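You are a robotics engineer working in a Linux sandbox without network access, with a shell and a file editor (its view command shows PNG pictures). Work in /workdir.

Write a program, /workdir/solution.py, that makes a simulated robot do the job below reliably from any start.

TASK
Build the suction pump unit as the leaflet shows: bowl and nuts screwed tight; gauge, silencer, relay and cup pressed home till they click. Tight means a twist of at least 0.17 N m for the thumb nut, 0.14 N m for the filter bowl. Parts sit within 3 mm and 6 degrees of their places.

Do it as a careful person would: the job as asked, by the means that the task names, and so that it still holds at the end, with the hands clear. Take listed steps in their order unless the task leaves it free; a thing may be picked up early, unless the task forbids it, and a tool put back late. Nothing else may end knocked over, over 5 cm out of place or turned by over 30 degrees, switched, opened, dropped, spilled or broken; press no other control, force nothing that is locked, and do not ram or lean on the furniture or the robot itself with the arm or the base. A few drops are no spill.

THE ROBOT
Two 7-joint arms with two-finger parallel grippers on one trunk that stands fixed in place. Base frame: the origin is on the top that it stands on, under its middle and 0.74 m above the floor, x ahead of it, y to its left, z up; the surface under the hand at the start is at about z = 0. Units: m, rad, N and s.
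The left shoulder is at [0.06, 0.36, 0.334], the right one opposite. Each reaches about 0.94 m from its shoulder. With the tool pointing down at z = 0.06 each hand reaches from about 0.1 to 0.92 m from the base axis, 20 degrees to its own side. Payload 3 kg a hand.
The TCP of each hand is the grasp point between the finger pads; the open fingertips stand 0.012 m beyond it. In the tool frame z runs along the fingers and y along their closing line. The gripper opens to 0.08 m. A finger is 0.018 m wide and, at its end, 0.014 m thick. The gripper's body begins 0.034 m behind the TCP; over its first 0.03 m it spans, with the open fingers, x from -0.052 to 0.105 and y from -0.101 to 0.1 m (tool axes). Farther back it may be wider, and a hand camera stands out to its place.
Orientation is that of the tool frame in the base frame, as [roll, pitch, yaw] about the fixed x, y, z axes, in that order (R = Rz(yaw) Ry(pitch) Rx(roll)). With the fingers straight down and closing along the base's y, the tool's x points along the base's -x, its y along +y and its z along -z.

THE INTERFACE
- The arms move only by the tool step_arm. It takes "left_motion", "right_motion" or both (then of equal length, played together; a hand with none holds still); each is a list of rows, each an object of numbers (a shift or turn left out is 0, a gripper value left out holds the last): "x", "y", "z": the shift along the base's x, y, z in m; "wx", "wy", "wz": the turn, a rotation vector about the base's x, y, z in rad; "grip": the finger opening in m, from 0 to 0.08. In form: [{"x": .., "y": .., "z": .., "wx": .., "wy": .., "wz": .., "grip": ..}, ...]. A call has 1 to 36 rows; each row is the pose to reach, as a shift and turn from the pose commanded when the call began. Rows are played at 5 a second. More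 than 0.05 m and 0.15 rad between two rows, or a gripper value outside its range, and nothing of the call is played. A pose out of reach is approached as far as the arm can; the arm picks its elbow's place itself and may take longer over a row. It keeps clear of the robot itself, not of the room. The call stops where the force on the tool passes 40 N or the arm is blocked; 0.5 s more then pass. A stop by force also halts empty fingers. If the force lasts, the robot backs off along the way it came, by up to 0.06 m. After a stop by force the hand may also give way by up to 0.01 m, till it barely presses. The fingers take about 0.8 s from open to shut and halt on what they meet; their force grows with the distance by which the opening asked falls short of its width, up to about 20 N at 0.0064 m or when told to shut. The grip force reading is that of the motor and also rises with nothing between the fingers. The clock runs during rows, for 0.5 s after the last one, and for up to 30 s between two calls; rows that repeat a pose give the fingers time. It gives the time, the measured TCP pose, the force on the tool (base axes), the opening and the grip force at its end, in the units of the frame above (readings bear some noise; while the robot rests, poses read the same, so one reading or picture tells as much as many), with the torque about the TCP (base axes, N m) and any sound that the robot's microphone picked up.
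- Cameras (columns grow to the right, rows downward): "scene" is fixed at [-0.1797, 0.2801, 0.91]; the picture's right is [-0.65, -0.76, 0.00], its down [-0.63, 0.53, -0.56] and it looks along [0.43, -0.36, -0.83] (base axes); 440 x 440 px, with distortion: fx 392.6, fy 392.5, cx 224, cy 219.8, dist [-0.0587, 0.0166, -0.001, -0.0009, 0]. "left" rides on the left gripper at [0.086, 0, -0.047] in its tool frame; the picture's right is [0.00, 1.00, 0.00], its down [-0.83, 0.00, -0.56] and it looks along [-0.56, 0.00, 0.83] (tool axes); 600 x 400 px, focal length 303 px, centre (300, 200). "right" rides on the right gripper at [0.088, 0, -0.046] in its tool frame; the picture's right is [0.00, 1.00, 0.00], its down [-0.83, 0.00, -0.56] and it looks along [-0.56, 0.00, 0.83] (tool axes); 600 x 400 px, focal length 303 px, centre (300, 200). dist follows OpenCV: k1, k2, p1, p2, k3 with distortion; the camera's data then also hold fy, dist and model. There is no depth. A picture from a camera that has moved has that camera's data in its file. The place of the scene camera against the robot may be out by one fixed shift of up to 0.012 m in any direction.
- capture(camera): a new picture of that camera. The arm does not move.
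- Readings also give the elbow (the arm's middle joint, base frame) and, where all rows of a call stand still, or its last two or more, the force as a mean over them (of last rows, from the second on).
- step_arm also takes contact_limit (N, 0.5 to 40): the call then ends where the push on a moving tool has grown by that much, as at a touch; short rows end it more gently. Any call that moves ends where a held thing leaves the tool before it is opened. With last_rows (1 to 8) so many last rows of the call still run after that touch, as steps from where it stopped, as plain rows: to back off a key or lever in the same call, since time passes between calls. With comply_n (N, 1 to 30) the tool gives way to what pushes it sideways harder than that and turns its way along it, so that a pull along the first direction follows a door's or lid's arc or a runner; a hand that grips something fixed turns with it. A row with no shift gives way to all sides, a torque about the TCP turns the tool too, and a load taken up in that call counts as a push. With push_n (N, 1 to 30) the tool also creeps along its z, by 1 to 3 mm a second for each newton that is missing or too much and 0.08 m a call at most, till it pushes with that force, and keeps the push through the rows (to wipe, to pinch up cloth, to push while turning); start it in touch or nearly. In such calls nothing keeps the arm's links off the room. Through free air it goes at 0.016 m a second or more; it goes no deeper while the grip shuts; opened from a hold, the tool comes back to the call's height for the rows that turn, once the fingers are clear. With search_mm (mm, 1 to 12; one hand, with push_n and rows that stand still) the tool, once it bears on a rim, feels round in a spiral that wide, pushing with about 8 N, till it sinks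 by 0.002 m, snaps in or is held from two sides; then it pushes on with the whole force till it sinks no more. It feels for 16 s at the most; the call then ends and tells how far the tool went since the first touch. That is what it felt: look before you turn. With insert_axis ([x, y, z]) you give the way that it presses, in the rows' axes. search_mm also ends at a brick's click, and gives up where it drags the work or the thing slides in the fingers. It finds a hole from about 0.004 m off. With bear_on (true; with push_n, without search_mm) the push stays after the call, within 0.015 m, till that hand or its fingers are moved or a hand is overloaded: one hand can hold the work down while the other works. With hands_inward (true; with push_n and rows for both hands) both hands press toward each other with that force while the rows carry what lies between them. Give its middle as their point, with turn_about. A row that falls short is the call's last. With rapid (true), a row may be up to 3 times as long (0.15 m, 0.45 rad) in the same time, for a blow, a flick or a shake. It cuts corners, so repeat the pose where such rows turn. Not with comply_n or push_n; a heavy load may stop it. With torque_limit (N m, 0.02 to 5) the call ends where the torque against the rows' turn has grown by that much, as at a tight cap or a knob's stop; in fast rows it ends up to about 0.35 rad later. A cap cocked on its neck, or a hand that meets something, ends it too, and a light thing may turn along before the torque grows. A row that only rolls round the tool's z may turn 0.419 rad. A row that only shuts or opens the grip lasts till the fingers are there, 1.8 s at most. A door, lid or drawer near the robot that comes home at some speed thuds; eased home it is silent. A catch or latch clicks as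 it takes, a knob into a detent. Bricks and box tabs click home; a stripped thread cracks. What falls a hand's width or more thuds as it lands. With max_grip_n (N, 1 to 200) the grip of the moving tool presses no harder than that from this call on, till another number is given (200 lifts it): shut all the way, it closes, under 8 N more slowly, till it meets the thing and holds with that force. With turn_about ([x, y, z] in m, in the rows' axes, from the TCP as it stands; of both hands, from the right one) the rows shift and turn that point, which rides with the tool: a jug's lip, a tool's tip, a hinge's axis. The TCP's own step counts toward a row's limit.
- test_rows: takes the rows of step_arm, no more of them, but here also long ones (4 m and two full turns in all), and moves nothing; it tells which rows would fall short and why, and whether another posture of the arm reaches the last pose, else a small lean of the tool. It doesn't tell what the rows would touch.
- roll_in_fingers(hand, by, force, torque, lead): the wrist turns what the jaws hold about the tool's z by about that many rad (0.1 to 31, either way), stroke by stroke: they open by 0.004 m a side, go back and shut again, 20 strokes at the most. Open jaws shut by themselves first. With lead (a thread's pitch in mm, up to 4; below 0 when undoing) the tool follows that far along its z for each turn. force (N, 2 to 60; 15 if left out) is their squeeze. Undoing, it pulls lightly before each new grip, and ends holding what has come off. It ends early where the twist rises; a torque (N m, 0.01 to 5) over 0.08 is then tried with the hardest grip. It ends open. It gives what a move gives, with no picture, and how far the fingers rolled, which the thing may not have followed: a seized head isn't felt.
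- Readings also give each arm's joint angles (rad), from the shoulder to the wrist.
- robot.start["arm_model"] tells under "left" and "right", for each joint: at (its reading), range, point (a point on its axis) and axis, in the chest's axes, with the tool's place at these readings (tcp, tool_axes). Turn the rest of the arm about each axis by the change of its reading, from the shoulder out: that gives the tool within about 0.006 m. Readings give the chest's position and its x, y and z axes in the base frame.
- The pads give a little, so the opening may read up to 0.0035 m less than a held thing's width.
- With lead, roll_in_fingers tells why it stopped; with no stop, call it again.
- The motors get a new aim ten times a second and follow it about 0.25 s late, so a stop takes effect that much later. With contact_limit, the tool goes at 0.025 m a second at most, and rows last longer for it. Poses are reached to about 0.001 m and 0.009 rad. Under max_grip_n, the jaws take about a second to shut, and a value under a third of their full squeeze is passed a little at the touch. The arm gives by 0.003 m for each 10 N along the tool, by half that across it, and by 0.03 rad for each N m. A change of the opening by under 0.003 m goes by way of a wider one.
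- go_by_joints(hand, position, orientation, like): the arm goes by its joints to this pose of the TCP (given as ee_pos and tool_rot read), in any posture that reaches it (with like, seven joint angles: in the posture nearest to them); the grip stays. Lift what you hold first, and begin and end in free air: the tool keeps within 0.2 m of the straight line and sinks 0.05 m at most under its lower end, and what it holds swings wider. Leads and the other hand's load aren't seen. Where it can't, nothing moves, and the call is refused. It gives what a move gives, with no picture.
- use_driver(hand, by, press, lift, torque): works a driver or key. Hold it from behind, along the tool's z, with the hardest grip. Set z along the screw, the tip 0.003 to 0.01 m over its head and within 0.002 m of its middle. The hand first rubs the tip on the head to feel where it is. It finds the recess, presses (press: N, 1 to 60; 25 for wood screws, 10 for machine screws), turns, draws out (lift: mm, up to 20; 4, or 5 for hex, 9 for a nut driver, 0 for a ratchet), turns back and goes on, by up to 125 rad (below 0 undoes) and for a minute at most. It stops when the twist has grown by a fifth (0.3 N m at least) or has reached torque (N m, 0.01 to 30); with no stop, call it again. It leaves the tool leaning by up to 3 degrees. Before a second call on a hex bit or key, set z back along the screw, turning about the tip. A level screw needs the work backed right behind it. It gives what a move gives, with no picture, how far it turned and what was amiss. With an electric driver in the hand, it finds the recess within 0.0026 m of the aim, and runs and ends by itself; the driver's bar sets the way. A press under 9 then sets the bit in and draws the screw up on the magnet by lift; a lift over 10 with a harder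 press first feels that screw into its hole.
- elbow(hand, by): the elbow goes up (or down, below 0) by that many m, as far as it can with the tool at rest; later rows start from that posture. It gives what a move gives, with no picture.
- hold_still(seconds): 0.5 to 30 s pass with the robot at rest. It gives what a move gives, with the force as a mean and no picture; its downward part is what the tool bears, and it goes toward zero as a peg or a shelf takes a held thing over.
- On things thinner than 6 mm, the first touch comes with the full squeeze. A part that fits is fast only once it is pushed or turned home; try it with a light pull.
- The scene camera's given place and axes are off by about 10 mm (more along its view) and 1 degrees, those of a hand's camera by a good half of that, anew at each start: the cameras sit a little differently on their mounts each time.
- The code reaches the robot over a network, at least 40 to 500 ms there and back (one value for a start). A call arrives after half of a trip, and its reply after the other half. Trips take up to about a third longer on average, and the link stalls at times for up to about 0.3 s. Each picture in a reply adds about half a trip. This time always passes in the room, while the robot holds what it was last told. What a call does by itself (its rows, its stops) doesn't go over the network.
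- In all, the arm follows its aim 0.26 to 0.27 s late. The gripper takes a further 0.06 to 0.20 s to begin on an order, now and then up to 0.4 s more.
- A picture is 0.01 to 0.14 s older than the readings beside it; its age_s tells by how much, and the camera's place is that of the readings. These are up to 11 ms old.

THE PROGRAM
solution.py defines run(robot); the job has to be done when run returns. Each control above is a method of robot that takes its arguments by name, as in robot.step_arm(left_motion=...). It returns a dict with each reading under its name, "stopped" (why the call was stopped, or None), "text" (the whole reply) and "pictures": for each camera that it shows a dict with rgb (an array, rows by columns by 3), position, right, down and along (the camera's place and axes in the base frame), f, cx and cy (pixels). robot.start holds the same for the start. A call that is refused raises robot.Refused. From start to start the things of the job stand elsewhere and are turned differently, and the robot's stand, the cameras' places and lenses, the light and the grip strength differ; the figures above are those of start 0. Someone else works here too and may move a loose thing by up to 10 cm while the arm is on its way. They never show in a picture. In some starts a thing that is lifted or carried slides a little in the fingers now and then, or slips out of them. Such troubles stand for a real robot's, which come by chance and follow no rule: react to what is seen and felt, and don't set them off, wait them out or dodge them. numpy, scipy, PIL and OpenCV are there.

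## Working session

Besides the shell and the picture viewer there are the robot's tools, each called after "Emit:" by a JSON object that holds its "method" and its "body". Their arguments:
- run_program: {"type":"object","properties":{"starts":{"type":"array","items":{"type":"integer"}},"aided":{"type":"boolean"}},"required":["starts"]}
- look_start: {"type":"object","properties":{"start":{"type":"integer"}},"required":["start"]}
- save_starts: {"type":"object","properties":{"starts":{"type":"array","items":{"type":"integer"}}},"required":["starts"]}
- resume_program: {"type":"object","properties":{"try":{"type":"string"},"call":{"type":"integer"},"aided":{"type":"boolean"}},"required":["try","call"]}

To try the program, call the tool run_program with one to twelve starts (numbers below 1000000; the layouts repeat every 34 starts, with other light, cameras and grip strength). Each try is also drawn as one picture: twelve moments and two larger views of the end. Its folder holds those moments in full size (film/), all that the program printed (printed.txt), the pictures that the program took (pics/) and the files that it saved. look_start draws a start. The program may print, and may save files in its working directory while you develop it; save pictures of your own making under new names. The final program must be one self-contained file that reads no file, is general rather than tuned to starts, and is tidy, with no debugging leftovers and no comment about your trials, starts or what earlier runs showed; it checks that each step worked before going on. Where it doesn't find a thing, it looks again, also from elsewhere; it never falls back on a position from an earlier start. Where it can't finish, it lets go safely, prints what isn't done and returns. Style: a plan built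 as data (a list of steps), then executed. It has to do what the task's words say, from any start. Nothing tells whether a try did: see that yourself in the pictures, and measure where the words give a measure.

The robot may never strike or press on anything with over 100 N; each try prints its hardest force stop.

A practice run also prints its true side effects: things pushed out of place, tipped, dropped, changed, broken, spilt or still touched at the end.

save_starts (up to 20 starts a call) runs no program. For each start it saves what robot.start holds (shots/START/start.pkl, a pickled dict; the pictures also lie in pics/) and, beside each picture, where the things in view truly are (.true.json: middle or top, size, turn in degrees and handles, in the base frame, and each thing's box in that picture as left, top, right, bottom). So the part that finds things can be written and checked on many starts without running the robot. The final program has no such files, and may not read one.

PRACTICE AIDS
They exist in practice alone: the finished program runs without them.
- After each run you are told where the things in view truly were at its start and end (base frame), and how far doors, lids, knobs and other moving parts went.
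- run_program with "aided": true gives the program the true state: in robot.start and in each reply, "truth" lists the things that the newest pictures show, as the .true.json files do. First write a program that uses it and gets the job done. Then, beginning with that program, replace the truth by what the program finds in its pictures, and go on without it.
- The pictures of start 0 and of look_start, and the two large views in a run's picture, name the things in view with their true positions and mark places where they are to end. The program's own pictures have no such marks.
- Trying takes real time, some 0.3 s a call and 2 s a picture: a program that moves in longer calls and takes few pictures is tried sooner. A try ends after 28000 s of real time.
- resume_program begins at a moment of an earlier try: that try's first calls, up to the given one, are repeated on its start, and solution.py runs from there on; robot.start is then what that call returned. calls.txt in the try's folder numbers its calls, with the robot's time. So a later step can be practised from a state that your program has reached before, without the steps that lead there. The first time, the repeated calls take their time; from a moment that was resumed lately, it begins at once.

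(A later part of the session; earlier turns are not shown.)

```bash
cd /workdir && cat src/f_bench.py src/e_body.py
```

```text
# ---------------------------------------------------------------- what is known about the bench

HEADINGS = np.arange(12) * np.pi / 6
SURE = 0.25


def fence(*solids):
    return Thing('fence', Shape(*solids, spacing=1))


# Routes keep above LOW_ZONE. Until the room has been measured, they also keep out of the zones where it might be.
LOW_ZONE = fence(slab(-200, 800, -1400, 700, 0, 50))
UNKNOWN_ZONES = fence(
    slab(-200, 800, -1400, 700, 0, 110), slab(700, 900, -1400, 900, 0, 1500),
    Solid(slab(450, 900, -1400, 400, 0, 0).lower, slab(650, 900, -1400, 400, 0, 320).upper, 'grey'))


def overlap(a, b):
    return min(a.distance(b.centre), b.distance(a.centre)) < 0.003


def behind_balls(eye, points, balls, radii):
    """Whether any of some balls lies between an eye and each point."""
    rays = points - eye
    along = np.clip(rays @ (balls - eye).T / (rays * rays).sum(1)[:, None], 0, 1)
    return (norm(eye + along[..., None] * rays[:, None] - balls) < radii).any(1)


class Bench:
    """The room and the work as the cameras have shown them, and the ways to move and look among them."""

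    def __init__(self, body, kit):
        self.body, self.kit, self.held = body, Counter(kit), None
        self.cameras = {h: Camera(h, inv(body.pose(h)) @ given_pose(body.reading['pictures'][h])) for h in HANDS}
        self.shunned, self.trails = ({hand: [] for hand in HANDS} for _ in range(2))
        self.wall, self.furniture, self.screens = -0.52, [UNKNOWN_ZONES], [FEET, POLE]
        self.chassis, self.boards, self.cables, self.fitted = None, [], [], []
        self.leads, self.last_seen = {}, {}

    # ---- the model

    def unfitted(self):
        """How many parts of each kind must be lying about."""
        return self.kit - Counter(part.name for part in self.fitted + [self.held] if part)

    def loose(self):
        """The likeliest reading of the leads: no two parts in one place, and no more of a kind than there are."""
        kept, left = [], self.unfitted()
        for lead in sorted(self.leads, key=self.leads.get, reverse=True):
            if left[lead.name] and not any(overlap(lead, other) for other in kept):
                kept.append(lead)
                left[lead.name] -= 1
        return kept

    def assembly(self, without=None):
        """The chassis and the parts fitted to it, whose poses are kept in its frame."""
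        parts = [t.at(self.chassis.pose @ t.pose) for t in self.fitted if t is not without]
        return [self.chassis] + parts if self.chassis else []

    def things(self, without=None):
        return self.assembly(without) + [t for t in self.boards + self.cables + self.loose() if t is not without]

    def space(self, hand, things, other_q=None, transit=False):
        walls = [fence(slab(-1000, 1000, -2000, self.wall / MM + 12 * transit, 0, 1500))] + self.furniture + [LOW_ZONE] * transit
        other_q = RESTS[OTHER[hand]][0] if other_q is None else other_q
        return Space(hand, self.body.limits[hand], walls, things, other_q, self.shunned[hand])

    def forget(self, thing):
        self.leads = {lead: score for lead, score in self.leads.items() if not overlap(lead, thing)}

    # ---- moving

    def travel(self, hand, postures, load=None):
        """Takes an arm through free air to the first of some postures that it can get to, and tells which."""
        body, opening, trail = self.body, self.body.opening(hand), self.trails[hand]
        space = self.space(hand, self.things(), body.joints(OTHER[hand]), transit=True)

        def slide_to(q):
            return np.abs(q - body.joints(hand)).max() < 0.01 or body.glide(hand, forward(hand, q)[7], 8)

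        def advance(start, q):
            """A leg that the robot refuses is halved, and the tool slides along the short piece that stays refused."""
            if body.swing_to(hand, q):
                return norm((forward(hand, body.joints(hand)) - forward(hand, q))[:, :3, 3]).max() < 0.04
            if np.abs(q - start).max() > 0.3:
                return advance(start, (start + q) / 2) and advance((start + q) / 2, q)
            pose = forward(hand, q)[7]
            line = follow(hand, body.joints(hand), between(body.pose(hand), pose, [0.33, 0.67, 1]))
            return space.allows(line) and np.abs(line[-1] - q).max() < 0.35 and body.reaches(hand, pose) and slide_to(q)

        def swing_to(q):
            trail.append(body.joints(hand))
            stops = waypoints(hand, trail[-1], q)
            if not (arrived := all(map(advance, stops, stops[1:]))):
                self.shunned[hand].append(q)
            return arrived

        slide_to(space.roomier(body.joints(hand), opening, load))
        for k, q in enumerate(postures[:5]):
            goal = space.roomier(q, opening, load)
            for _ in range(2):
                if not (way := space.route(body.joints(hand), goal, opening, load, trail[-12:])):
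                    break
                if all(map(swing_to, way)) and (goal is q or slide_to(q)):
                    return k
        self.shunned[hand] += list(postures[:5])
        raise Trouble(f'the {hand} arm found no way')

    def park(self, hand):
        if np.abs(self.body.joints(hand) - RESTS[hand])[:, :6].max(1).min() > 0.1:
            self.travel(hand, RESTS[hand])
        self.trails[hand].clear()

    def free_spots(self, name):
        """Level spots with room all round for a part, other than where it was, the best first."""
        spots = lattice(np.arange(0.16, 0.52, 0.02), np.arange(self.wall + 0.12, 0.3, 0.02), [0.004])
        spots = spots[norm((spots - self.last_seen[name])[:, :2]) > 0.05]
        ring = spots[:, None] + 0.035 * turn(2, HEADINGS)[:, 0]
        on_board = np.min([board.distance(ring) for board in self.boards], 0) < 0
        spots[:, 2] = BOARD_TOP * on_board[:, 0]
        raised = np.vstack([points[points[:, 2] > BOARD_TOP * (t in self.boards) + 0.002, :2]
                            for t in self.things() for points in [t.cloud()]])
        room = np.min([cKDTree(raised).query(spots[:, :2])[0], FEET.distance(spots) - 0.06]
                      + [t.distance(spots + 0.004 * UP) - 0.03 for t in self.screens], 0)
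        remote = norm(spots - self.chassis.centre) + 2 * np.maximum(0, np.abs(spots[:, 1]) - 0.25)
        return spots[np.argsort(0.05 * remote + 0.05 * np.ptp(on_board * 1, axis=1) - np.minimum(room, 0.11))]

    # ---- looking

    def snap(self, hand):
        picture = self.body.call('capture', camera=hand)['pictures'][hand]
        other = self.holder() if self.held and self.held.hand != hand else ()
        return View(picture, self.cameras[hand], self.body.pose(hand), self.body.opening(hand), other)

    def look(self, target, distance, tilt, hands=None, headings=HEADINGS, unlike=(), cover=None):
        """A picture of a point from about that far off and that far from plumb, or None if no camera gets there.

        It is taken from another side than the views in unlike, and shows as many of the points in cover as it can.
        """
        target = np.asarray(target, float)
        reach, heading, pitch, lean = lattice(distance * np.array([1, 1.25, 1.55]), headings,
                                              tilt + np.array([0, -0.25, 0.25, 0.5]), (0, 0.4, -0.4)).T
        rots = turn(2, heading) @ turn(0, lean) @ turn(1, np.arccos(MOUNT[2, 2]) - pitch) @ DOWN
        tools = frame(rots, target - reach[:, None] * (rots @ MOUNT[:3, 2]) - rots @ MOUNT[:3, 3])
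        eyes = tools @ MOUNT
        costs = 2 * np.abs(angle_between(-eyes[:, :3, 2], UP) - tilt) + 8 * (reach - distance)
        for view in unlike:
            costs += 3 * np.maximum(0, 0.9 - angle_between(eyes[:, :3, 2], view.pose[:3, 2]))
            costs += np.maximum(0, 1.2 - angle_between(eyes[:, :3, 0], view.pose[:3, 0]))
        if cover is not None:
            local = apply(inv(eyes), cover[norm(cover - target) < 0.35])
            costs -= 3 * (np.abs(local[..., :2]) < local[..., 2:] * [0.8, 0.5]).all(-1).mean(1)
        near = [t for t in self.things() if t.distance(target) > 0.008] + self.holder()
        for thing, offset in product(self.screens + near, ((0.012, 0, 0), (-0.012, 0, 0), (0, 0.012, 0), (0, -0.012, 0))):
            costs += thing.hides(eyes[:, :3, 3], np.tile(target + offset, (len(eyes), 1)))
        for hand in hands or sorted(HANDS, key=lambda h: norm(BASES[h] - target) + 0.1 * (h == 'left')):
            space = self.space(hand, self.things(), self.body.joints(OTHER[hand]) if self.held else None, transit=True)
            usable = np.flatnonzero(space.hand_gap(tools, 0.08) > 0.02)
            usable = usable[np.argsort(costs[usable])[:150]]
            which, q = space.solutions(tools[usable], 0.2)
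            prices = costs[usable][which] + 0.3 * np.abs(q - self.body.joints(hand)).max(1)
            prices[space.strain(q) > 4] = np.inf
            postures = [q for _, k, q in space.choices(which, q, prices, 10, 0.02)
                        if not self.behind_arm(hand, q, eyes[usable[k], :3, 3], target[None])[0]]
            try:
                if postures:
                    self.held or self.park(OTHER[hand])
                    self.travel(hand, postures)
                    return self.snap(hand)
            except Trouble:
                continue
        return None

    def holder(self):
        """The hand that holds a part, if one does, as a thing that hides others."""
        hands = [self.held.hand] if self.held else []
        return [Thing('hand', hand_shape(round(self.body.opening(hand), 4)), self.body.pose(hand)) for hand in hands]

    def both_views(self, target):
        """Pictures of the held part: by its hand's camera and, if it can get there, by the other one from aslant."""
        hand = self.held.hand
        heading = np.arctan2(*self.body.pose(hand)[1::-1, 1])
        side = self.look(target, 0.21, 1.0, [OTHER[hand]], heading + np.radians([35, -35, 55, -55, 125, -125, 145, -145]))
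        self.park(OTHER[hand])
        return [self.snap(hand)] + [side] * bool(side)

    @staticmethod
    def behind_arm(hand, q, eye, points):
        upper = BALL_LINKS <= 4
        return behind_balls(eye, points, link_balls(hand, forward(hand, q))[upper], BALL_RADII[upper])

    def look_round(self, target, sights, hands=None):
        """Pictures of a point from different sides, one for each distance and tilt as far as they can be had."""
        views = []
        for distance, tilt in sights:
            views += filter(None, [self.look(target, distance, tilt, hands, unlike=views)])
        return views

    def sweep(self, distance, tilt, least, near=None):
        """Pictures that cover the table, those near a point first, till no patch of so many unseen spots is left."""
        unseen = lattice(np.arange(-0.02, 0.6, 0.025), np.arange(self.wall + 0.02, 0.36, 0.025), [0.02])
        unseen = unseen[np.min([t.distance(unseen) for t in self.screens], 0) > 0.012]
        while len(unseen):
            crowd = (norm(unseen[:, None] - unseen) < 0.6 * distance).sum(1)
            if crowd.max() < least:
                return
            target = unseen[(crowd / (1 if near is None else 0.03 + norm(unseen - near))).argmax()]
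            view, done = self.look(target, distance, tilt, cover=unseen), norm(unseen - target) < 0.06
            if view:
                seen = view.shows(unseen, self.screens, 30) & (norm(unseen - view.eye) < 1.4 * distance)
                for hand in HANDS:
                    seen &= ~self.behind_arm(hand, self.body.joints(hand), view.eye, unseen)
                done |= seen
                yield view
            unseen = unseen[~done]

    # ---- getting to know the bench

    def survey(self):
        """Finds the room, the chassis, the boards and the parts, and calibrates the cameras on the chassis."""
        self.chassis, self.boards, self.leads = None, [], {}
        self.park('left')
        walls = [self.look((0.3, -0.6, 0), 0.45, 0.75, ['right'], [-QUARTER])]
        if walls[0] is None:
            raise Trouble('the side wall could not be looked at')
        self.wall = (wall_foot(walls) or self.wall - 0.025) + 0.025
        fronts = self.front_views(0.42)
        overviews = list(self.sweep(0.34, 0, 12))
        self.find_chassis(overviews)
        self.wall = wall_foot(walls + overviews) or self.wall
        self.find_furniture(fronts)
        self.find_boards(overviews)
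        for view in overviews:
            self.notice(view, KINDS)

    def find_furniture(self, views):
        leaflet, panel = Thing('leaflet', LEAFLET), Thing('panel', PANEL)
        for distance in (0.5, 0.36, None):
            options = [[locate(leaflet, views, (0.54, y, -1.8), (0.72, y + 0.08, -1.35)) for y in self.wall + ticks(0.2, 0.1) + 0.4],
                       [locate(panel, views, (0.35, self.wall + 0.6, 0), (0.6, self.wall + 1.0, 0), 0.02)]]
            leaflet, panel = (max((fit(t, views, (5, 4, 3, 2), FLAT) for t in kind), key=lambda t: agreement(t, views))
                              for kind in options)
            if min(agreement(leaflet, views), agreement(panel, views)) > 0.3:
                break
            if not distance:
                raise Trouble('the leaflet and the switch panel were not made out')
            views = self.front_views(distance) or views
        stand = Thing('stand', LEAFLET_STAND, leaflet.pose)
        back = max(0.7, apply(stand.pose, stand.shape.corners)[:, 0].max())
        self.furniture = [stand, panel, fence(slab(back / MM, 1200, -1400, 900, 0, 1500))]
        self.screens, self.cables = [FEET, POLE, stand, panel], [Thing('cables', CABLES, panel.pose)]

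    def front_views(self, distance):
        return [view for y, hand in ((self.wall + 0.42, 'right'), (self.wall + 0.85, 'left'))
                if (view := self.look((0.5, y, 0), distance, 0.55, [hand, OTHER[hand]], [0, 0.4, -0.4]))]

    def find_chassis(self, views):
        rough = locate(Thing('chassis', CHASSIS), views, (0.1, self.wall + 0.1, -np.pi), (0.5, 0.25, np.pi))
        self.chassis = rough
        sights = ((0.24, 0.58), (0.24, 0.3), (0.16, 0.58), (0.18, 0.75))
        close = [view for hand in HANDS for view in self.look_round(rough.centre - 0.02 * UP, sights, [hand])]
        if any(sum(view.camera is camera for view in close) < 2 for camera in self.cameras.values()):
            raise Trouble('the chassis could not be looked at with both cameras')
        options = [rough.at(rough.pose @ spin(angle)) for angle in (0, np.pi)]
        self.chassis = calibrate(options, close, views)
        if agreement(self.chassis, close) < 0.35:
            raise Trouble('the chassis was not made out')

    def find_boards(self, views):
        """Finds two patches of wood, and tells by their edges which is the small board and which the large."""
        taken, readings, score = [self.chassis], [], cache(partial(agreement, views=views, occluders=self.screens))
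        for _ in range(2):
            rough = locate(Thing('board', SMALL_BOARD), views, (0.1, self.wall + 0.05, 0), (0.5, 0.3, np.pi),
                           allowed=lambda spots: np.min([t.distance(spots) for t in taken], 0) > 0.05)
            readings.append([max((fit(relocate(Thing('board', shape, rough.pose @ spin(angle)), views, 0.045, 0.15),
                                      views, (6, 4, 3, 2), FLAT, self.screens) for angle in (0, QUARTER)), key=score)
                             for shape in (SMALL_BOARD, LARGE_BOARD)])
            taken.append(max(readings[-1], key=score))
        small, large = max(((a[0], b[1]) for a, b in (readings, readings[::-1])), key=lambda pair: sum(map(score, pair)))
        laden = either_way(Thing('board', LADEN_BOARD, large.pose), views, self.screens)
        self.boards = [either_way(small, views, self.screens), large.at(laden.pose)]

    # ---- finding the parts

    def notice(self, view, names, on_chassis=False):
        """Notes the parts of some kinds that a picture seems to show."""
        solid = self.screens + ([] if on_chassis else [self.chassis])

        def allowed(spots):
            inside = (spots[:, 0] > -0.1) & (spots[:, 0] < 0.7) & (spots[:, 1] > self.wall) & (spots[:, 1] < 0.5)
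            seen = view.shows(spots, self.screens)
            return inside & seen & (np.min([t.distance(spots * [1, 1, 0.2]) for t in solid], 0) > 0)

        for name in names:
            for score, thing in sightings(view, name, allowed):
                rivals = [lead for lead in self.leads if lead.name == name and overlap(lead, thing)]
                if score > max([0.2] + [self.leads[lead] for lead in rivals]) and not self.in_assembly(thing):
                    self.leads = {lead: s for lead, s in self.leads.items() if lead not in rivals} | {thing: score}

    def in_assembly(self, thing):
        """Whether a supposed part is really a piece of the chassis or one of the parts fitted to it."""
        return any(t.distance(thing.centre) < (0.015 if t.name == thing.name else 0) for t in self.assembly())

    def missing(self):
        return list(self.unfitted() - Counter(lead.name for lead in self.loose()))

    def examine(self, lead):
        """Looks closely at a lead from two sides, and corrects or drops it and the leads round it."""
        views = self.look_round(lead.centre, [(0.16, 0.58)] * 2)
        self.last_seen[lead.name] = lead.centre
        if len(views) < 2:
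            del self.leads[lead]
            return []
        self.boards = [fit(board, views, (4, 3, 2), FLAT, self.things(board)) if board.distance(lead.centre) < 0.06 else board
                       for board in self.boards]
        studied = []
        for old in [t for t in self.leads if norm(t.centre - lead.centre) < 0.13]:
            occluders = self.screens + [t for t in self.things() if t.name in KINDS and not overlap(t, old)] + [self.chassis]
            if old is lead or all(view.shows(old.centre[None], occluders, 35)[0] for view in views):
                del self.leads[old]
                score, thing = study(old.name, views, old.centre, occluders)
                if score > SURE:
                    self.leads[thing] = score + 0.15
                    studied += [thing] * (old is lead)
        for view in views:
            self.notice(view, set(self.missing() + [lead.name] * (not studied)))
        return studied

    def follow_leads(self, name):
        for _ in range(6):
            leads = [t for t in self.loose() if t.name == name] or [t for t in self.leads if t.name == name]
            if not leads:
                return None
            for thing in self.examine(max(leads, key=self.leads.get)):
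                if thing in self.loose():
                    return thing
                self.leads.pop(thing, None)
        return None

    def find(self, name):
        """A loose part of a kind, seen closely just now. If no lead is borne out, the table is searched again."""
        if thing := self.follow_leads(name):
            return thing
        for distance, tilt in ((0.28, 0.1), (0.24, 0.55)):
            for view in self.sweep(distance, tilt, 1, self.last_seen.get(name)):
                self.notice(view, set(self.missing() + [name]), on_chassis=True)
                if thing := self.follow_leads(name):
                    return thing
        raise Trouble(f'no {name} was found')

    def refit_chassis(self, views, occluders=()):
        """Corrects the chassis's pose from close pictures, and tells how far that moved it."""
        old, occluders = self.chassis, [*occluders, *self.assembly()[1:]]
        score = partial(agreement, views=views, occluders=occluders)
        options = [fit(old, views, reaches, FLAT, occluders) for reaches in ((3, 2, 1.5), (8, 6, 4, 3, 2, 1.5))]
        if len(views) < 2 and score(old) > 0.7 * max(map(score, options)) > 0.3:
            return 0.0
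        if max(map(score, options)) < 0.45:
            options += [fit(relocate(old, views, *span), views, (5, 3, 2, 1.5), FLAT, occluders)
                        for span in ((0.015, 0.1), (0.1, 0.4))]
        if score(new := max(options, key=score)) < 0.25:
            raise Trouble('the chassis is not where it was')
        self.chassis = new
        return norm(new.cloud() - old.cloud()).max()


# ---------------------------------------------------------------- the robot

# With the upper arm leant farther back than this, the robot picks postures of its own, whose ways cannot be checked.
FARTHEST_BACK = -0.97


class Body:
    """The robot's controls and its latest readings."""

    def __init__(self, robot):
        self.robot, self.reading, self.clicks = robot, robot.start, 0
        self.limits = {h: np.sort(np.array(robot.start['arm_model'][h]['range']).T * JOINT_SIGNS[h] + JOINT_OFFSETS, 0)
                       for h in HANDS}
        for lower, _ in self.limits.values():
            lower[1] = max(lower[1], FARTHEST_BACK)

    def call(self, control, **arguments):
        try:
            reply = getattr(self.robot, control)(**arguments)
        except self.robot.Refused as refusal:
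            raise Trouble(f'{control} was refused: {refusal}') from None
        if 'clock' in reply:
            self.reading = reply
        self.clicks += any(sound in str(reply.get('heard')) for sound in ('click', 'snap'))
        return reply

    def joints(self, hand):
        return np.array(self.reading[hand + '_joint angles']) * JOINT_SIGNS[hand] + JOINT_OFFSETS

    def pose(self, hand):
        rot = Rotation.from_euler('xyz', self.reading[hand + '_tool_rot']).as_matrix()
        return frame(rot, self.reading[hand + '_ee_pos'])

    def opening(self, hand):
        return self.reading[hand + '_opening']

    def grip(self, hand, opening):
        self.call('step_arm', **{hand + '_motion': [{'grip': float(np.clip(opening, 0, 0.08))}]}, max_grip_n=200)

    def motion(self, hand, pose, pace=0.02, **fingers):
        """The rows that take the tool straight to a pose, by so many metres each."""
        start = self.pose(hand)
        way = np.r_[pose[:3, 3] - start[:3, 3], rotvec(pose[:3, :3] @ start[:3, :3].T)]
        count = min(36, int(max(norm(way[:3]) / pace, norm(way[3:]) / 0.13)) + 1)
        return {hand + '_motion': [dict(zip(('x', 'y', 'z', 'wx', 'wy', 'wz'), (way * (k + 1) / count).tolist()), **fingers)
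                                   for k in range(count)]}

    def reaches(self, hand, pose):
        """Whether the robot would take the tool straight to a pose."""
        return 'would fall short' not in self.call('test_rows', **self.motion(hand, pose))['text']

    def glide(self, hand, pose, limit, pace=0.02):
        """Moves the tool straight to a pose, or until it pushes with so many newtons. Tells whether it got there."""
        reply = self.call('step_arm', **self.motion(hand, pose, pace), contact_limit=limit)
        return not reply['stopped'] and norm(self.pose(hand)[:3, 3] - pose[:3, 3]) < 0.005

    def nudge(self, hand, offset, limit, pace=0.02):
        return self.glide(hand, shift(offset) @ self.pose(hand), limit, pace)

    def grope(self, hand):
        """Feels round in a spiral for the way down."""
        self.call('step_arm', **{hand + '_motion': [{'x': 0.0}] * 3}, push_n=8, search_mm=3, insert_axis=[0, 0, -1])

    def wind(self, hand, pose, wide, stroke, shut, torque, pace=0.418, squeeze=200):
        """From a pose, grips, rolls the wrist by a stroke, lets go and rolls back. Tells whether it met the torque."""
        there, back = ([dict(zip(('wx', 'wy', 'wz'), (angle * pose[:3, 2]).tolist()))
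                        for angle in np.linspace(*ends, int(np.ceil(stroke / step)) + 1)]
                       for ends, step in (((0, stroke), pace), ((stroke, 0), 0.418)))
        rows = [{**there[0], 'grip': shut}, *there[1:], back[0], {**back[0], 'grip': wide}, *back[1:]]
        reply = self.call('step_arm', **{hand + '_motion': rows}, torque_limit=torque, max_grip_n=squeeze)
        if reply['stopped'] or self.opening(hand) < wide - 0.002:
            self.grip(hand, wide)
            self.call('step_arm', **self.motion(hand, pose))
        return 'torque grew' in str(reply['stopped'])

    def swing_to(self, hand, q):
        """Goes to a posture by the joints. False if the robot refuses to."""
        pose = forward(hand, q)[7]
        try:
            reply = self.call('go_by_joints', hand=hand, position=pose[:3, 3].tolist(), orientation=euler(pose),
                              like=((q - JOINT_OFFSETS) * JOINT_SIGNS[hand]).tolist())
        except Trouble:
            return False
        if reply['stopped']:
            raise Trouble(reply['stopped'])
        return True
```

```bash
cd /workdir && cat src/c_arms.py src/b_shapes.py; cat t98.py t101.py
```

```text
# ---------------------------------------------------------------- the arms' geometry

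HANDS = ('right', 'left')
OTHER = {'left': 'right', 'right': 'left'}
BASES = {'left': np.array([0.06, 0.36, 0.0]), 'right': np.array([0.06, -0.36, 0.0])}
LINKS = [frame(turn(0, twist * QUARTER), (a, 0, 0)) @ shift(0, 0, d) for twist, a, d in (
    (0, 0, 0.334), (-1, 0, 0), (1, 0, 0.316), (1, 0.0825, 0), (-1, -0.0825, 0.384), (1, 0, 0), (1, 0.088, 0))]
TOOL = frame(turn(2, np.pi), (0, 0, 0.207))
# Joint angle = reading * sign + offset.
JOINT_SIGNS = {'left': np.array([-1, 1, -1, -1, -1, -1, -1]), 'right': np.array([1, 1, 1, -1, 1, -1, 1])}
JOINT_OFFSETS = np.array([0, 0, 0, 0, 0, np.pi, 0])

# Balls that cover each link of the right arm: link, x, y, z, radius. The left arm is its mirror image.
BALLS = np.array([
    (0, 0, -75, 0, 57), (0, 0, -20, 0, 60), (0, 0, -15, -70, 62), (0, 0, 0, -120, 60), (0, 0, 0, -170, 60),
    (1, 0, 0, 20, 60), (1, 0, 0, 75, 57), (1, 0, -70, 20, 62), (1, 0, -120, 0, 60), (1, 0, -170, 0, 58),
    (2, 0, 0, -100, 60), (2, 20, 10, -55, 60), (2, 82, 60, 0, 55), (2, 70, 25, -10, 58),
    (3, 0, 0, 20, 57), (3, 0, 0, 60, 55), (3, -50, 40, 20, 60), (3, -82, 95, 0, 60),
    (4, 0, 0, -230, 60), (4, 0, 30, -190, 52), (4, 0, 70, -140, 37), (4, 0, 80, -100, 36), (4, 0, 85, -55, 40),
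    (4, 0, 80, 0, 52), (4, 0, 35, 0, 52),
    (5, 0, 0, 5, 52), (5, 45, 10, 0, 52), (5, 88, 40, 0, 50), (5, 88, -15, 0, 48),
    (6, 0, 0, 75, 48), (6, 0, 65, 82, 27), (6, 0, -65, 88, 20)], float)
BALL_LINKS, BALL_RADII = BALLS[:, 0].astype(int), BALLS[:, 4] * MM
BALL_CENTRES = {'right': BALLS[:, 1:4] * MM, 'left': BALLS[:, 1:4] * MM * np.array([(1, -1, 1), (1, 1, -1)])[BALL_LINKS % 2]}
HAND_BALLS = np.array([(0, y, -64, 42) for y in (-75, -25, 25, 75)] + [
    (92, 0, -54, 26), (50, 0, -75, 22), (-35, 0, -63, 32), (0, 35, -10, 32), (0, -35, -10, 32)]) * MM
# The hand as boxes in the tool frame: x0, x1, y0, y1, z0, z1. A finger's y counts from its pad.
PALM_BOXES = [(-23, 23, -102, 102, -100, -34), (-31, 31, -45, 45, -100, -70), (-52, -20, -19, 19, -83, -42),
              (73, 107, -15, 15, -72, -35), (20, 80, -7, 7, -95, -58)]
FINGER_BOXES = [(-9, 9, 0, 14, -5, 12), (-9, 9, 4, 18, -11, -5), (-10, 10, 9, 22, -18, -11), (-10.5, 10.5, 10, 26, -34, -18)]
WRIST_BOXES = [(-44, 44, -44, 44, -215, -100), (-28, 28, -92, -40, -150, -98), (-20, 20, 40, 85, -135, -100)]
POLE = Thing('pole', Shape(
    Solid(rod(22, 100, 100, at=(-14, 0), sides=8).lower, rod(30, 900, 900, at=(-155, 0), sides=8).lower, 'dark'),
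    slab(-210, -70, -90, 90, 780, 1100, 'dark'), rod(54, 0, 45, 'grey', (-8, 0), sides=12),
    rod(48, 45, 80, 'dark', (-8, 0), sides=8), slab(-125, 64, -30, 30, 72, 110, 'dark'), spacing=1))
FEET = Thing('feet', Shape(*[s for y in (-360, 360) for s in (
    rod(80, 0, 140, 'white', (58, y), flare=62, sides=12),
    slab(-96, 58, y - 96, y + 96, 0, 20), slab(-75, 58, y - 82, y + 82, 20, 95))], spacing=1))
# The robot's controls keep these balls of a hand (x, y, z, radius), and one at each fingertip, off a line in each foot.
GUARDS = np.array([(x, side * y, z, radius) for side in (1, -1) for x, y, z, radius in (
    (109, 12, -69, 97), (95, 11, -52, 99), (-45, 12, -49, 105), (10, 91, -48, 107), (-10, 91, -48, 107),
    (0, 0, -158, 153), (0, 64, -121, 125))]) * MM
FOOT_LINES = np.vstack([np.linspace((0.0655, y, 0.063), (0.0655, y, 0.132), 6) for y in (0.3536, -0.3536)])
RESTS = {hand: np.array([[swivel, -0.6, 0, -2.0, 0, 1.5, 0], [swivel, -0.5, 0, -2.2, 0, 1.7, 0]])
         for hand, swivel in (('left', 0.6), ('right', 0.0))}


def forward(hand, q):
    """The poses of the seven links and of the tool, for one posture or an array of postures."""
    q = np.asarray(q, float)
    pose, poses = shift(BASES[hand]), []
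    for k, link in enumerate(LINKS):
        pose = pose @ link @ spin(q[..., k])
        poses.append(pose)
    return np.stack(poses + [pose @ TOOL], -3)


def inverse(hand, pose, q7):
    """The two postures that reach a tool pose for each angle of the last joint; NaN where there is none."""
    wrist = pose @ inv(TOOL) @ spin(-q7) @ inv(LINKS[6])
    to_shoulder = BASES[hand] + LINKS[0][:3, 3] - wrist[..., :3, 3]
    offset, upper, fore = LINKS[3][0, 3], -LINKS[2][1, 3], LINKS[4][1, 3]
    a, b = np.hypot(upper, offset), np.hypot(fore, offset)
    with np.errstate(invalid='ignore'):
        q4 = (np.arccos((a * a + b * b - norm(to_shoulder) ** 2) / (2 * a * b))
              + np.arctan2(upper, offset) + np.arctan2(fore, offset) - 2 * np.pi)
        in4 = turn(2, -q4) @ [-offset, -upper, 0] - [-offset, fore, 0]
        in6 = np.einsum('...ji,...j->...i', wrist[..., :3, :3], to_shoulder)
        spread = np.arccos(in4[..., 1] / norm(in6[..., :2]))
    postures = []
    for side in (1, -1):
        q6 = (np.arctan2(in6[..., 0], in6[..., 1]) + side * spread + 1) % (2 * np.pi) - 1
        r5 = wrist[..., :3, :3] @ turn(2, -q6) @ turn(0, -QUARTER)
        in5 = np.einsum('...ji,...j->...i', r5, to_shoulder) * np.sign(in4[..., :1])
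        q5 = np.arctan2(-in5[..., 1], in5[..., 0])
        r3 = r5 @ turn(2, -q5) @ turn(0, QUARTER) @ turn(2, -q4) @ turn(0, -QUARTER)
        for lean in (1, -1):
            q1 = np.arctan2(lean * r3[..., 1, 2], lean * r3[..., 0, 2])
            q2 = lean * np.arccos(np.clip(r3[..., 2, 2], -1, 1))
            q3 = np.arctan2(lean * r3[..., 2, 1], -lean * r3[..., 2, 0])
            postures.append(np.stack([q1, q2, q3, q4, q5, q6, q7 + 0 * q1], -1))
    return np.stack(postures, -2)


def follow(hand, q, poses):
    """The postures along a row of tool poses when the joints move as little as they can."""
    q, postures = np.array(q, float), []
    for pose in poses:
        for _ in range(3):
            links = forward(hand, q)
            axes, tool = links[:7, :3, 2], links[7]
            jacobian = np.hstack([np.cross(axes, tool[:3, 3] - links[:7, :3, 3]), axes]).T
            miss = np.r_[pose[:3, 3] - tool[:3, 3], rotvec(pose[:3, :3] @ tool[:3, :3].T)]
            q = q + jacobian.T @ np.linalg.solve(jacobian @ jacobian.T + 1e-4 * np.eye(6), miss)
        postures.append(q if norm(miss[:3]) < 0.003 else q * np.nan)
    return np.array(postures)


def waypoints(hand, start, goal):
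    """Postures from start to goal, so close together that the tool keeps near a straight line between them."""
    for pieces in range(int(np.abs(goal - start)[:6].max() / 1.2) + 1, 8):
        stops = np.linspace(start, goal, 8 * pieces + 1)
        track = forward(hand, stops)[:, 7, :3, 3]
        legs = [track[8 * k:8 * k + 9] for k in range(pieces)]
        if all(norm(leg - np.linspace(leg[0], leg[-1], 9)).max() < 0.12
               and leg[:, 2].min() > leg[[0, -1], 2].min() - 0.03 for leg in legs):
            break
    return stops[::8]


def link_balls(hand, links):
    carriers = links[..., BALL_LINKS, :, :]
    return np.einsum('...bij,bj->...bi', carriers[..., :3, :3], BALL_CENTRES[hand]) + carriers[..., :3, 3]


def hand_boxes(opening, fingers_only=False):
    boxes = [] if fingers_only else list(PALM_BOXES)
    half = opening / 2 / MM
    for x0, x1, y0, y1, z0, z1 in FINGER_BOXES:
        boxes += [(x0, x1, half + y0, half + y1, z0, z1), (x0, x1, -half - y1, -half - y0, z0, z1)]
    return np.array(boxes).reshape(-1, 3, 2) * MM


def box_points(boxes, spacing):
    """Points along the edges of boxes."""
    points = []
    for box in boxes:
        ticks = [np.linspace(low, high, int((high - low) / spacing) + 2) for low, high in box]
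        grid = np.stack(np.meshgrid(*ticks), -1).reshape(-1, 3)
        points.append(grid[(grid[:, :, None] == box).any(2).sum(1) >= 2])
    return np.vstack(points)


@cache
def hand_model(opening):
    boxes = hand_boxes(opening)
    return boxes, box_points(boxes, 0.03)


def box_distance(boxes, points):
    """Signed distance from points to the nearest of some boxes."""
    middles, halves = (a.astype(np.float32)[..., None] for a in (boxes.mean(2), np.diff(boxes)[..., 0] / 2))
    flat, nearest = np.ascontiguousarray(points.reshape(-1, 3).T, np.float32), []
    for at in range(0, flat.shape[1] + 1, 2000):
        beyond = np.abs(flat[:, at:at + 2000] - middles) - halves
        nearest.append((np.sqrt((np.maximum(beyond, 0) ** 2).sum(1)) + np.minimum(beyond.max(1), 0)).min(0))
    return np.hstack(nearest).reshape(points.shape[:-1])


def arm_balls(hand, q):
    """Centres and radii of balls that cover an arm with its hand."""
    links = forward(hand, q)
    return np.vstack([link_balls(hand, links), apply(links[7], HAND_BALLS[:, :3])]), np.r_[BALL_RADII, HAND_BALLS[:, 3]]


class Space:
    """What one arm has to keep clear of: furniture, the things on the table, the other arm and itself.

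    Gaps to the robot's own body are counted short, since its controls insist on more room there.
    """

    def __init__(self, hand, limits, furniture, things, other_q, shunned=()):
        self.hand, self.limits, self.furniture, self.shunned = hand, limits, furniture, shunned
        self.points = np.vstack([t.cloud() for t in things] + [np.full((1, 3), 9.0)]).astype(np.float32)
        self.points = self.points[self.points[:, 2] > 0.002]
        cells = np.unique(np.rint(self.points[self.points[:, 2] > 0.015] / 0.01) @ [1e6, 1e3, 1], return_index=True)[1]
        self.tree = cKDTree(self.points[self.points[:, 2] > 0.015][cells])
        self.balls, self.radii = arm_balls(OTHER[hand], other_q)

    def hand_gap(self, poses, opening, load=None, reach=0.04):
        """The room round the hand, and round a load given as points in the tool frame, at each tool pose."""
        boxes, probes = hand_model(round(opening, 3))
        if load is not None:
            bounds = np.stack([load.min(0), load.max(0)], -1)[None]
            boxes, probes = np.vstack([boxes, bounds]), np.vstack([probes, box_points(bounds, 0.03)])
        probes, back = apply(poses, probes), inv(poses).astype(np.float32)
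        low, high = probes.min(1) - reach, probes.max(1) + reach
        guards = np.vstack([GUARDS] + [(0, side * (opening / 2 + 0.007), 0.004, 0.111) for side in (1, -1)])
        guard = (norm(apply(poses, guards[:, :3])[:, :, None] - FOOT_LINES).min(2) - guards[:, 3]).min(1)
        gap = np.minimum(np.interp(guard, (-0.003, 0.009, 0.02), (-0.004, 0.008, 0.04)), probes[..., 2].min(1)).clip(None, reach)
        for thing in self.furniture + [POLE, FEET]:
            near = (gap > -0.008) & (thing.distance((low + high) / 2) < norm(high - low) / 2)
            if near.any():
                gap[near] = np.minimum(gap[near], thing.distance(probes[near]).min(1) - 0.002)
        near = (norm(self.balls - poses[:, None, :3, 3]) < 0.3).any(0)
        if near.any():
            gap = np.minimum(gap, (box_distance(boxes, apply(back, self.balls[near])) - self.radii[near]).min(1) - 0.025)
        live = np.flatnonzero((low[:, 2] < 0.1) & (gap > -min(reach, 0.008)))
        for part in np.array_split(live, len(live) // 24 + 1) if len(live) else ():
            near = self.points[((self.points > low[part].min(0)) & (self.points < high[part].max(0))).all(1)]
            x, y, z = local = np.swapaxes(back[part, :3, :3] @ near.T + back[part, :3, 3:], 0, 1)
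            below = boxes[len(PALM_BOXES):, :, 1].max(0) + reach
            k, point = np.nonzero((z < reach - 0.034) | (z < below[2]) & (np.abs(y) < below[1])
                                  & (np.abs(x) < np.abs(boxes[len(PALM_BOXES):, 0]).max() + reach))
            np.minimum.at(gap, part[k], box_distance(boxes, local[:, k, point].T))
        return gap

    def arm_gap(self, q):
        """The room round the arm's links in each posture."""
        links = forward(self.hand, q)
        balls = link_balls(self.hand, links)
        free, far, near, inner = BALL_LINKS >= 2, BALL_LINKS >= 4, BALL_LINKS <= 1, BALL_LINKS <= 3
        gaps = [balls[:, free, 2] - BALL_RADII[free],
                self.tree.query(balls[:, far], distance_upper_bound=0.1)[0] - BALL_RADII[far] - 0.003,
                POLE.distance(balls[:, free]) - BALL_RADII[free],
                FEET.distance(balls[:, far]) - BALL_RADII[far] - 0.035,
                (norm(balls[:, :, None] - self.balls) - self.radii).min(2) - BALL_RADII - 0.02,
                (norm(balls[:, far, None] - balls[:, None, near]) - BALL_RADII[near]).min(2) - BALL_RADII[far] - 0.005,
                box_distance(hand_boxes(0.08), apply(inv(links[:, 7]), balls[:, inner])) - BALL_RADII[inner] - 0.015]
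        return np.hstack(gaps + [t.distance(balls[:, free]) - BALL_RADII[free] for t in self.furniture]).min(1)

    def joint_room(self, q):
        return np.nan_to_num(np.minimum(q - self.limits[0], self.limits[1] - q), nan=-1).min(-1)

    def allows(self, postures):
        return self.joint_room(postures).min() > 0.04 and self.arm_gap(postures).min() > 0.012

    def strain(self, q):
        """How awkward each posture is: twisted, folded, stretched, near a joint's end or like one that was refused."""
        room = np.minimum(q - self.limits[0], self.limits[1] - q)
        tight = np.maximum(0, 1 - room / [0.4, 0.3, 0.4, 0.3, 0.4, 0.4, 0.4])
        twist = q ** 2 @ [0.03, 0, 0.3, 0, 0.15, 0, 0.01]
        refused = sum(5.0 * (np.abs(q - other).max(-1) < 0.3) for other in self.shunned)
        return twist + 2 * (tight ** 2).sum(-1) + 4 * np.maximum(0, q[..., 3] + 0.9) ** 2 + refused

    def stigma(self, poses):
        """The cost of each tool pose for being like one that led to trouble."""
        bad = forward(self.hand, np.reshape(self.shunned, (-1, 7)))[:, 7]
        apart = np.abs(poses[:, None] - bad)[..., :3, :] / [0.2, 0.2, 0.2, 0.015]
        return 4.0 * (apart.max((2, 3)) < 1).sum(1)

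    def solutions(self, poses, step=0.1):
        """All postures within the joints' range that reach some tool poses, each with its pose's index."""
        q7 = np.arange(self.limits[0, 6] + 0.05, self.limits[1, 6] - 0.05, step)
        q = inverse(self.hand, poses[:, None], q7).reshape(len(poses), 4 * len(q7), 7)
        which, k = np.nonzero(self.joint_room(q) > 0.04)
        return which, q[which, k]

    def arm_room(self, poses):
        """The most room that any posture leaves round the links at each tool pose."""
        which, q = self.solutions(poses)
        room = np.full(len(poses), -0.05)
        for at in range(0, len(q), 500):
            np.maximum.at(room, which[at:at + 500], self.arm_gap(q[at:at + 500]))
        return room

    def choices(self, which, q, costs, count, margin=0.012):
        """So many cheap postures with the links in the clear, all unlike each other: cost, pose's index, posture.

        Of those that differ only in the last joint, two are taken.
        """
        costs, kept = costs + self.strain(q), []
        waiting = np.argsort(costs)[:np.isfinite(costs).sum()]
        for _ in range(25):
            if not len(waiting) or len(kept) > count + 3:
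                break
            batch, waiting = waiting[:80], waiting[80:]
            gaps = self.arm_gap(q[batch])
            costs[batch] += np.where(gaps > margin, 2 * np.maximum(0, 1 - gaps / 0.05) ** 2, np.inf)
            batch = batch[np.argsort(costs[batch])[:(gaps > margin).sum()]]
            while len(batch):
                best = q[batch[0]]
                joints = 6 if any(np.abs(best - q[k])[:6].max() < 0.2 for k in kept) else 7
                kept.append(batch[0])
                batch, waiting = (some[np.abs(q[some] - best)[:, :joints].max(1) > 0.2] for some in (batch, waiting))
        return sorted(((costs[k], which[k], q[k]) for k in kept), key=first)[:count]

    def roomier(self, q, opening, load):
        """A posture near q from which the hand can swing off safely: q itself, unless the hand is close to something."""
        steps = 0.05 * unit(lattice((0, 1, -1), (0, 1, -1), (0, 1)))
        poses = shift(np.multiply.outer([0.25, 0.5, 1], steps)) @ forward(self.hand, q)[7]
        gaps = self.hand_gap(poses.reshape(-1, 4, 4), opening, load).reshape(3, -1)
        for k in np.argsort(-gaps.sum(0)) if gaps[0, 0] < 0.015 else ():
            if gaps[2, k] > gaps[0, 0] + 0.004 and gaps[:, k].min() > gaps[0, 0] - 0.001:
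                if self.allows(line := follow(self.hand, q, poses[:, k])):
                    return line[-1]
        return q

    def route(self, start, goal, opening, load, trail):
        """Postures to pass on the way from start to goal, the goal included; None where there is no way.

        Ways grow from both ends: by lifting the hand, by chance, by the posture of rest and back along the arm's trail.
        """
        def slack(q):
            hand = self.hand_gap(forward(self.hand, q)[:, 7], opening, load)
            return np.minimum(hand - 0.03, self.arm_gap(q) - 0.02)

        ends = np.array([start, goal])
        allowed = np.minimum(slack(ends), 0) - 0.002

        def clear(a, b):
            q = np.linspace(a, b, int(np.abs(b - a).max() / 0.05) + 2)
            away = np.abs(q[:, None] - ends).max(2)
            need = np.minimum((allowed + 0.02 * np.maximum(away - 0.3, 0)).min(1), 0)
            return all((slack(q[k::4]) >= need[k::4]).all() for k in (2, 0, 1, 3) if len(q) > k)

        if clear(start, goal):
            return [goal]
        random, trees = np.random.default_rng(len(self.shunned)), [[[start]], [[goal]]]
        lifted = [(side, follow(self.hand, q, shift(np.outer([0.04, 0.08, 0.12], UP)) @ forward(self.hand, q)[7])[-1])
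                  for side, q in enumerate(ends)]
        known, chance = [(1, RESTS[self.hand][0])] + [(0, q) for q in trail[::-1]], [(0, None), (1, None)]
        for side, via in lifted + 8 * chance + known + 50 * chance:
            tree = trees[side]
            if via is None:
                root = tree[random.integers(len(tree))][-1]
                via = root + random.uniform(0, 0.7) * (ends[1 - side] - root) + random.normal(0, 0.3, 7) - 0.15 * np.eye(7)[1]
            if self.joint_room(via) < 0.06 or self.strain(via) > 5 or slack(via[None])[0] < 0:
                continue
            joined = []
            for paths in (tree, trees[1 - side]):
                nearest = sorted(paths, key=lambda path: 0.3 * len(path) + norm(path[-1] - via))[:2]
                if not (path := next((path for path in nearest if clear(path[-1], via)), None)):
                    break
                joined.append(path)
            if len(joined) == 2:
                way = joined[0] + [via] + joined[1][::-1]
                return (way[::-1] if side else way)[1:]
            tree += [path + [via] for path in joined]
        return None


# ---------------------------------------------------------------- the kit

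def corner_guides(at, inner, thick, length, z0, z1):
    a, b, c = inner, inner + thick, inner + thick - length
    return [slab(*sorted((at[0] + sx * x0, at[0] + sx * b)), *sorted((at[1] + sy * y0, at[1] + sy * b)), z0, z1, 'dark')
            for sx, sy in product((-1, 1), (-1, 1)) for x0, y0 in ((a, c), (c, a))]


NEST, STUD_A, STUD_B, VENT, SOCKET = (-50, 42), (-100, 42), (0, 42), (52, 42), (97.4, 42)
BARB, PORT, FILTER, VALVE = (-98, -42), (-45, -42), (24, -42), (92, -42)
HEX = np.pi / 6
CHASSIS = Shape(
    block(240, 150, 0, 8, 'slate'), slab(-115.7, 115.7, -64, -20, 8, 25.5, 'steel'),
    rod(8.9, 25.5, 33.3, 'blue', PORT), mouth(4.5, 33.3, PORT),
    rod(12.8, 25.5, 32.5, 'steel', FILTER), rod(3.4, 32.5, 48, 'brass', FILTER),
    block(29.6, 29.6, 25.5, 36.6, 'brass', VALVE), rod(4.4, 36.6, 65.7, 'steel', VALVE),
    rod(2.9, 65.7, 81.5, 'steel', VALVE),
    rod(8, 25.5, 33.2, 'brass', BARB, sides=6, phase=HEX), rod(2.9, 33.2, 42, 'brass', BARB),
    rod(9, 8, 27.3, 'brass', VENT, sides=6, phase=HEX), rod(7, 27.3, 31.6, 'blue', VENT), mouth(3.3, 31.6, VENT),
    *[s for at in (STUD_A, STUD_B) for s in (rod(5.8, 8, 45.9, 'brass', at, sides=6, phase=HEX),
                                             rod(2.9, 45.9, 63.3, 'steel', at))],
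    *corner_guides(NEST, 21.3, 3.6, 12.7, 8, 27),
    block(35.3, 35.3, 8, 14, 'dark', SOCKET), *corner_guides(SOCKET, 14.7, 2.95, 13.3, 14, 24.2))
LARGE_BOARD = Shape(block(200, 250, 0, 8, 'wood'), *[block(8, 56, 8, 20, 'wood', (x, 85)) for x in (-31, 31)])
LADEN_BOARD = Shape(*LARGE_BOARD.solids, block(123.8, 45.6, 20, 25, 'blue', (0, 85.7)))
SMALL_BOARD = Shape(block(149.6, 229.6, 0, 8, 'wood'), rod(2.5, 8, 16, 'wood', (40, -76)),
                    *[s for x, r in ((-38, 4.7), (40, 3.7)) for s in (rod(r + 6, 8, 28.3, 'wood', (x, 72)), mouth(r, 28.3, (x, 72)))])
PANEL = Shape(slab(0, 100, 0, 460, 0, 12, 'wood'), slab(1, 74, 17, 83, 12, 62, 'steel'), slab(1, 74, 107, 173, 12, 62, 'steel'),
              slab(1, 72, 195, 455, 12, 66, 'hole'), rod(19, 62, 78, 'dark', (50, 50)),
              rod(15.5, 62, 104, 'amber', (50, 140), rims='sharp soft'), spacing=0.008)
CABLES = Shape(*[s for y in (48, 188, 328) for s in (
    slab(-266, -240, y + 4, y + 68, 0, 5), *[slab(-245, -82, v - 5, v + 5, 0, 5) for v in (y, y + 72)],
    *[slab(-82, -40, v - 9, v + 9, 0, 9) for v in (y, y + 72)])], spacing=0.006)


def on_leaflet(corners, paint, below=-0.1, above=0.1):
    """A patch of the leaflet's sloping face, from its corners across and up that face."""
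    ring = np.array(corners, float)
    face = frame(turn(0, np.radians(57)), (0, -107, 0))
    return Solid(*[apply(face, np.c_[ring, np.full(len(ring), z)]) * MM for z in (below, above)], paint)


def printed(u0, u1, v0, v1, paint='any', *heights):
    return on_leaflet([(u0, v0), (u1, v0), (u1, v1), (u0, v1)], paint, *heights)


LEAFLET = Shape(printed(-250, 250, 0, 368, 'grey', -2, 0), printed(86, 212, 45, 92, 'hole'), printed(86, 212, 15, 44),
                on_leaflet([(-98, 37), (19, 15), (37, 57), (-75, 80)], 'hole'),
                *[printed(-242, 242, v - 0.8, v + 0.8) for v in (8, 109, 211)],
                *[printed(u - 0.8, u + 0.8, *v) for u, *v in (
                    (-242, 8, 312), (-121, 8, 312), (0, 109, 312), (60.5, 8, 109), (121, 109, 312), (242, 8, 312))],
                spacing=0.008)
LEAFLET_STAND = Shape(Solid(slab(-254, 254, -109, 112, 0, 0).lower, slab(-254, 254, 92, 112, 0, 312).upper, 'grey'),
                      spacing=1)


@dataclass(eq=False)
class Kind:
    """A kind of part.

    marks: the paints that it is spotted by, each with the least and the greatest radius of its patch.
    holds: where the fingers may close on it, the best first: height, width and, if any, spin in degrees.
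    tilts: the tilts of its axis that it may be found at, in degrees.
    sides: how many turns about its axis look alike; 0 if it is round.
    flips: whether its two ends are alike.
    perches: how high above the table it may lie.
    """
    shape: Shape
    marks: dict
    holds: list
    tilts: tuple = (0, 25, 50, 70, 90, 110, 180)
    sides: int = 0
    flips: bool = False
    perches: tuple = (4,)


KINDS = {
    'rubber pad': Kind(
        Shape(block(39.6, 39.6, 0, 12, 'red')), {'red': (5, 26)}, [(8.5, 39.6)], (0, 20, 45, 90), 4, True),
    'vacuum pump': Kind(
        Shape(block(39.8, 39.8, 0, 21.4, 'grey'), rod(13.9, 21.4, 54, 'steel', rims='sharp soft'),
              rod(11.8, 54, 56.6, 'dark', rims='sharp soft'), rod(3.4, 56.6, 59.5, 'dark', rims='sharp soft')),
        {'dark': (3, 15)}, [(43, 27.8), (43, 27.8, 30), (43, 27.8, 60), (10, 39.8)], (0, 15, 90, 110), 4),
    'clamp plate': Kind(
        Shape(block(123.8, 45.6, 0, 5, 'blue'),
              *[mouth(radius, z, (x, 0), 'any') for radius, x in ((15, 0), (4.1, 50), (4.1, -50)) for z in (0, 5)]),
        {'blue': (8, 26)}, [(2.5, 45.6), (6, 45.6)], (0, 14), 2, True, (20, 4)),
    'thumb nut': Kind(
        Shape(rod(6.6, 0, 4.2, 'brass'), rod(11.6, 4.2, 13, 'brass'), mouth(3.2, 0), mouth(3.2, 13), spacing=0.003),
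        {'brass': (3.5, 16)}, [(10, 23.2), (5.5, 23.2)], (0, 20, 40, 65, 90, 120, 150, 180)),
    'valve coil': Kind(
        Shape(rod(13.9, 0, 30, 'dark'), mouth(5, 0), mouth(5, 30)),
        {'dark': (9, 22)}, [(19, 27.8), (25, 27.8), (6, 27.8)], (0, 20, 70, 90), flips=True),
    'filter element': Kind(
        Shape(rod(9.4, 0, 30, 'cream'), mouth(4.5, 0, paint='any'), mouth(4.5, 30, paint='any')),
        {'white': (2, 12)}, [(19, 18.8), (25, 18.8), (6, 18.8)], (0, 20, 70, 90), flips=True),
    'filter bowl': Kind(
        Shape(rod(17.8, 0, 11, 'dark'), rod(17.5, 11, 44, 'glass', rims='sharp soft'),
              rod(17.5, 44, 47.6, 'glass', flare=14.4, rims='joined soft')),
        {'glass': (7, 22)}, [(34, 35), (22, 35), (9, 35.5)], (0, 15, 75, 90, 105, 180)),
    'vacuum gauge': Kind(
        Shape(rod(2.4, 0, 2, 'brass', flare=3.7, rims='soft joined'), rod(3.7, 2, 16.1, 'brass', rims='joined joined'),
              rod(7.5, 16.1, 24.4, 'brass', rims='soft joined'), rod(20.7, 24.4, 40.3, 'dark', rims='soft soft'),
              mouth(19.1, 40.9, paint='dial')),
        {'dark': (4, 24), 'white': (7, 22)}, [(33, 41.6), (5, 7.4)], (0, 20, 38, 55, 72, 90, 160, 180)),
    'bronze silencer': Kind(
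        Shape(rod(1.3, 0, 2.1, 'brass', flare=2.8, rims='soft joined'), rod(2.8, 2.1, 16, 'brass', rims='joined sharp'),
              rod(7.8, 16, 40, 'bronze', rims='sharp soft'), rod(7.8, 40, 44, 'bronze', flare=4.9, rims='joined soft'), spacing=0.003),
        {'bronze': (4, 11)}, [(30, 15.6), (36, 15.6), (19, 15.6), (14, 15.6)], (0, 60, 75, 90, 105, 180)),
    'relay': Kind(
        Shape(block(25.4, 25.4, 0, 31.6, 'orange')),
        {'orange': (7, 22)}, [(21, 25.4), (26, 25.4), (6, 25.4)], (0, 20, 45, 70, 90), 4, True),
    'suction cup': Kind(
        Shape(rod(7.4, 0, 12.7, 'sky', rims='sharp soft'), rod(7.4, 12.7, 17, 'sky', flare=11.9, rims='joined sharp'),
              rod(11.9, 17, 20.5, 'sky', flare=7.3, rims='joined sharp'), rod(7.3, 20.5, 28, 'sky', flare=13.5, rims='joined sharp'), spacing=0.003),
        {'sky': (4, 16)}, [(24, 27), (3, 14.8)], (0, 25, 55, 72, 90, 160, 180))}


from dev import *
for a in sys.argv[1:]:
    i,k,*rm=a.split(':');i,k=int(i),int(k);b=bench_of(i)
    for s in PLAN[:k]:
        b.forget([t for t in b.loose() if t.name==s.part][0]);b.fitted.append(Thing(s.part,KINDS[s.part].shape,s.seat(s.home)))
    for nm in rm: b.forget([t for t in b.loose() if nm in t.name][0])
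    part=min([t for t in b.loose() if t.name==PLAN[k].part],key=lambda t:norm(t.centre-BASES['right']));P=Planner(b,part);t=time.time()
    G=[0];rp=P.rough_poses
    def r(*a): G[0]+=1;return rp(*a)
    P.rough_poses=r;A=P.snatching()
    if not A: print(a,part.name,None,'%.0fs'%(time.time()-t));continue
    T=A.tools[0];sp=P.space(A.hand,'lying')
    try: w=b.space(A.hand,b.things(),transit=True);way=w.route(RESTS[A.hand][0],w.roomier(A.hovers[0],A.opening,None),A.opening,None,[])
    except Exception as e: way=str(e)
    print(a,part.name,A.hand,'c%.1f o%.0f'%(A.cost,A.opening*1e3),'lean%.2f skew%.2f'%(angle_between(T[:3,2],-UP),T[2,1]),'part',(apply(inv(T),part.centre)*1e3).round(),'gap%.1f'%(sp.hand_gap(T[None],A.opening)[0]*1e3),A.hovers[0].round(2),'way',way and len(way),'gen',G[0],'%.0fs'%(time.time()-t),flush=True)
from dev import *
import dev
a=sys.argv[1];i,k,*rm=a.split(':');i,k=int(i),int(k);b=bench_of(i)
for s in PLAN[:k]:
    b.forget([t for t in b.loose() if t.name==s.part][0]);b.fitted.append(Thing(s.part,KINDS[s.part].shape,s.seat(s.home)))
for nm in rm: b.forget([t for t in b.loose() if nm in t.name][0])
part=min([t for t in b.loose() if t.name==PLAN[k].part],key=lambda t:norm(t.centre-BASES['right']));P=Planner(b,part)
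src=open('src/g_planner.py').read();src=src[src.index('    def snatching'):src.index('    def meeting(self')]
src=src.replace("            if best and best.cost < 4","            j=np.argmax(slack-.0002*costs);print(generation,(slack>0).sum(),'%.1f %.1f'%(slack[j]*1e3,gaps[j]*1e3),trials[j].round(3),costs[j].round(1),best and round(best.cost,1))\n            if best and best.cost < 4")
import textwrap;exec(textwrap.dedent(src),vars(dev));dev.snatching(P)
```

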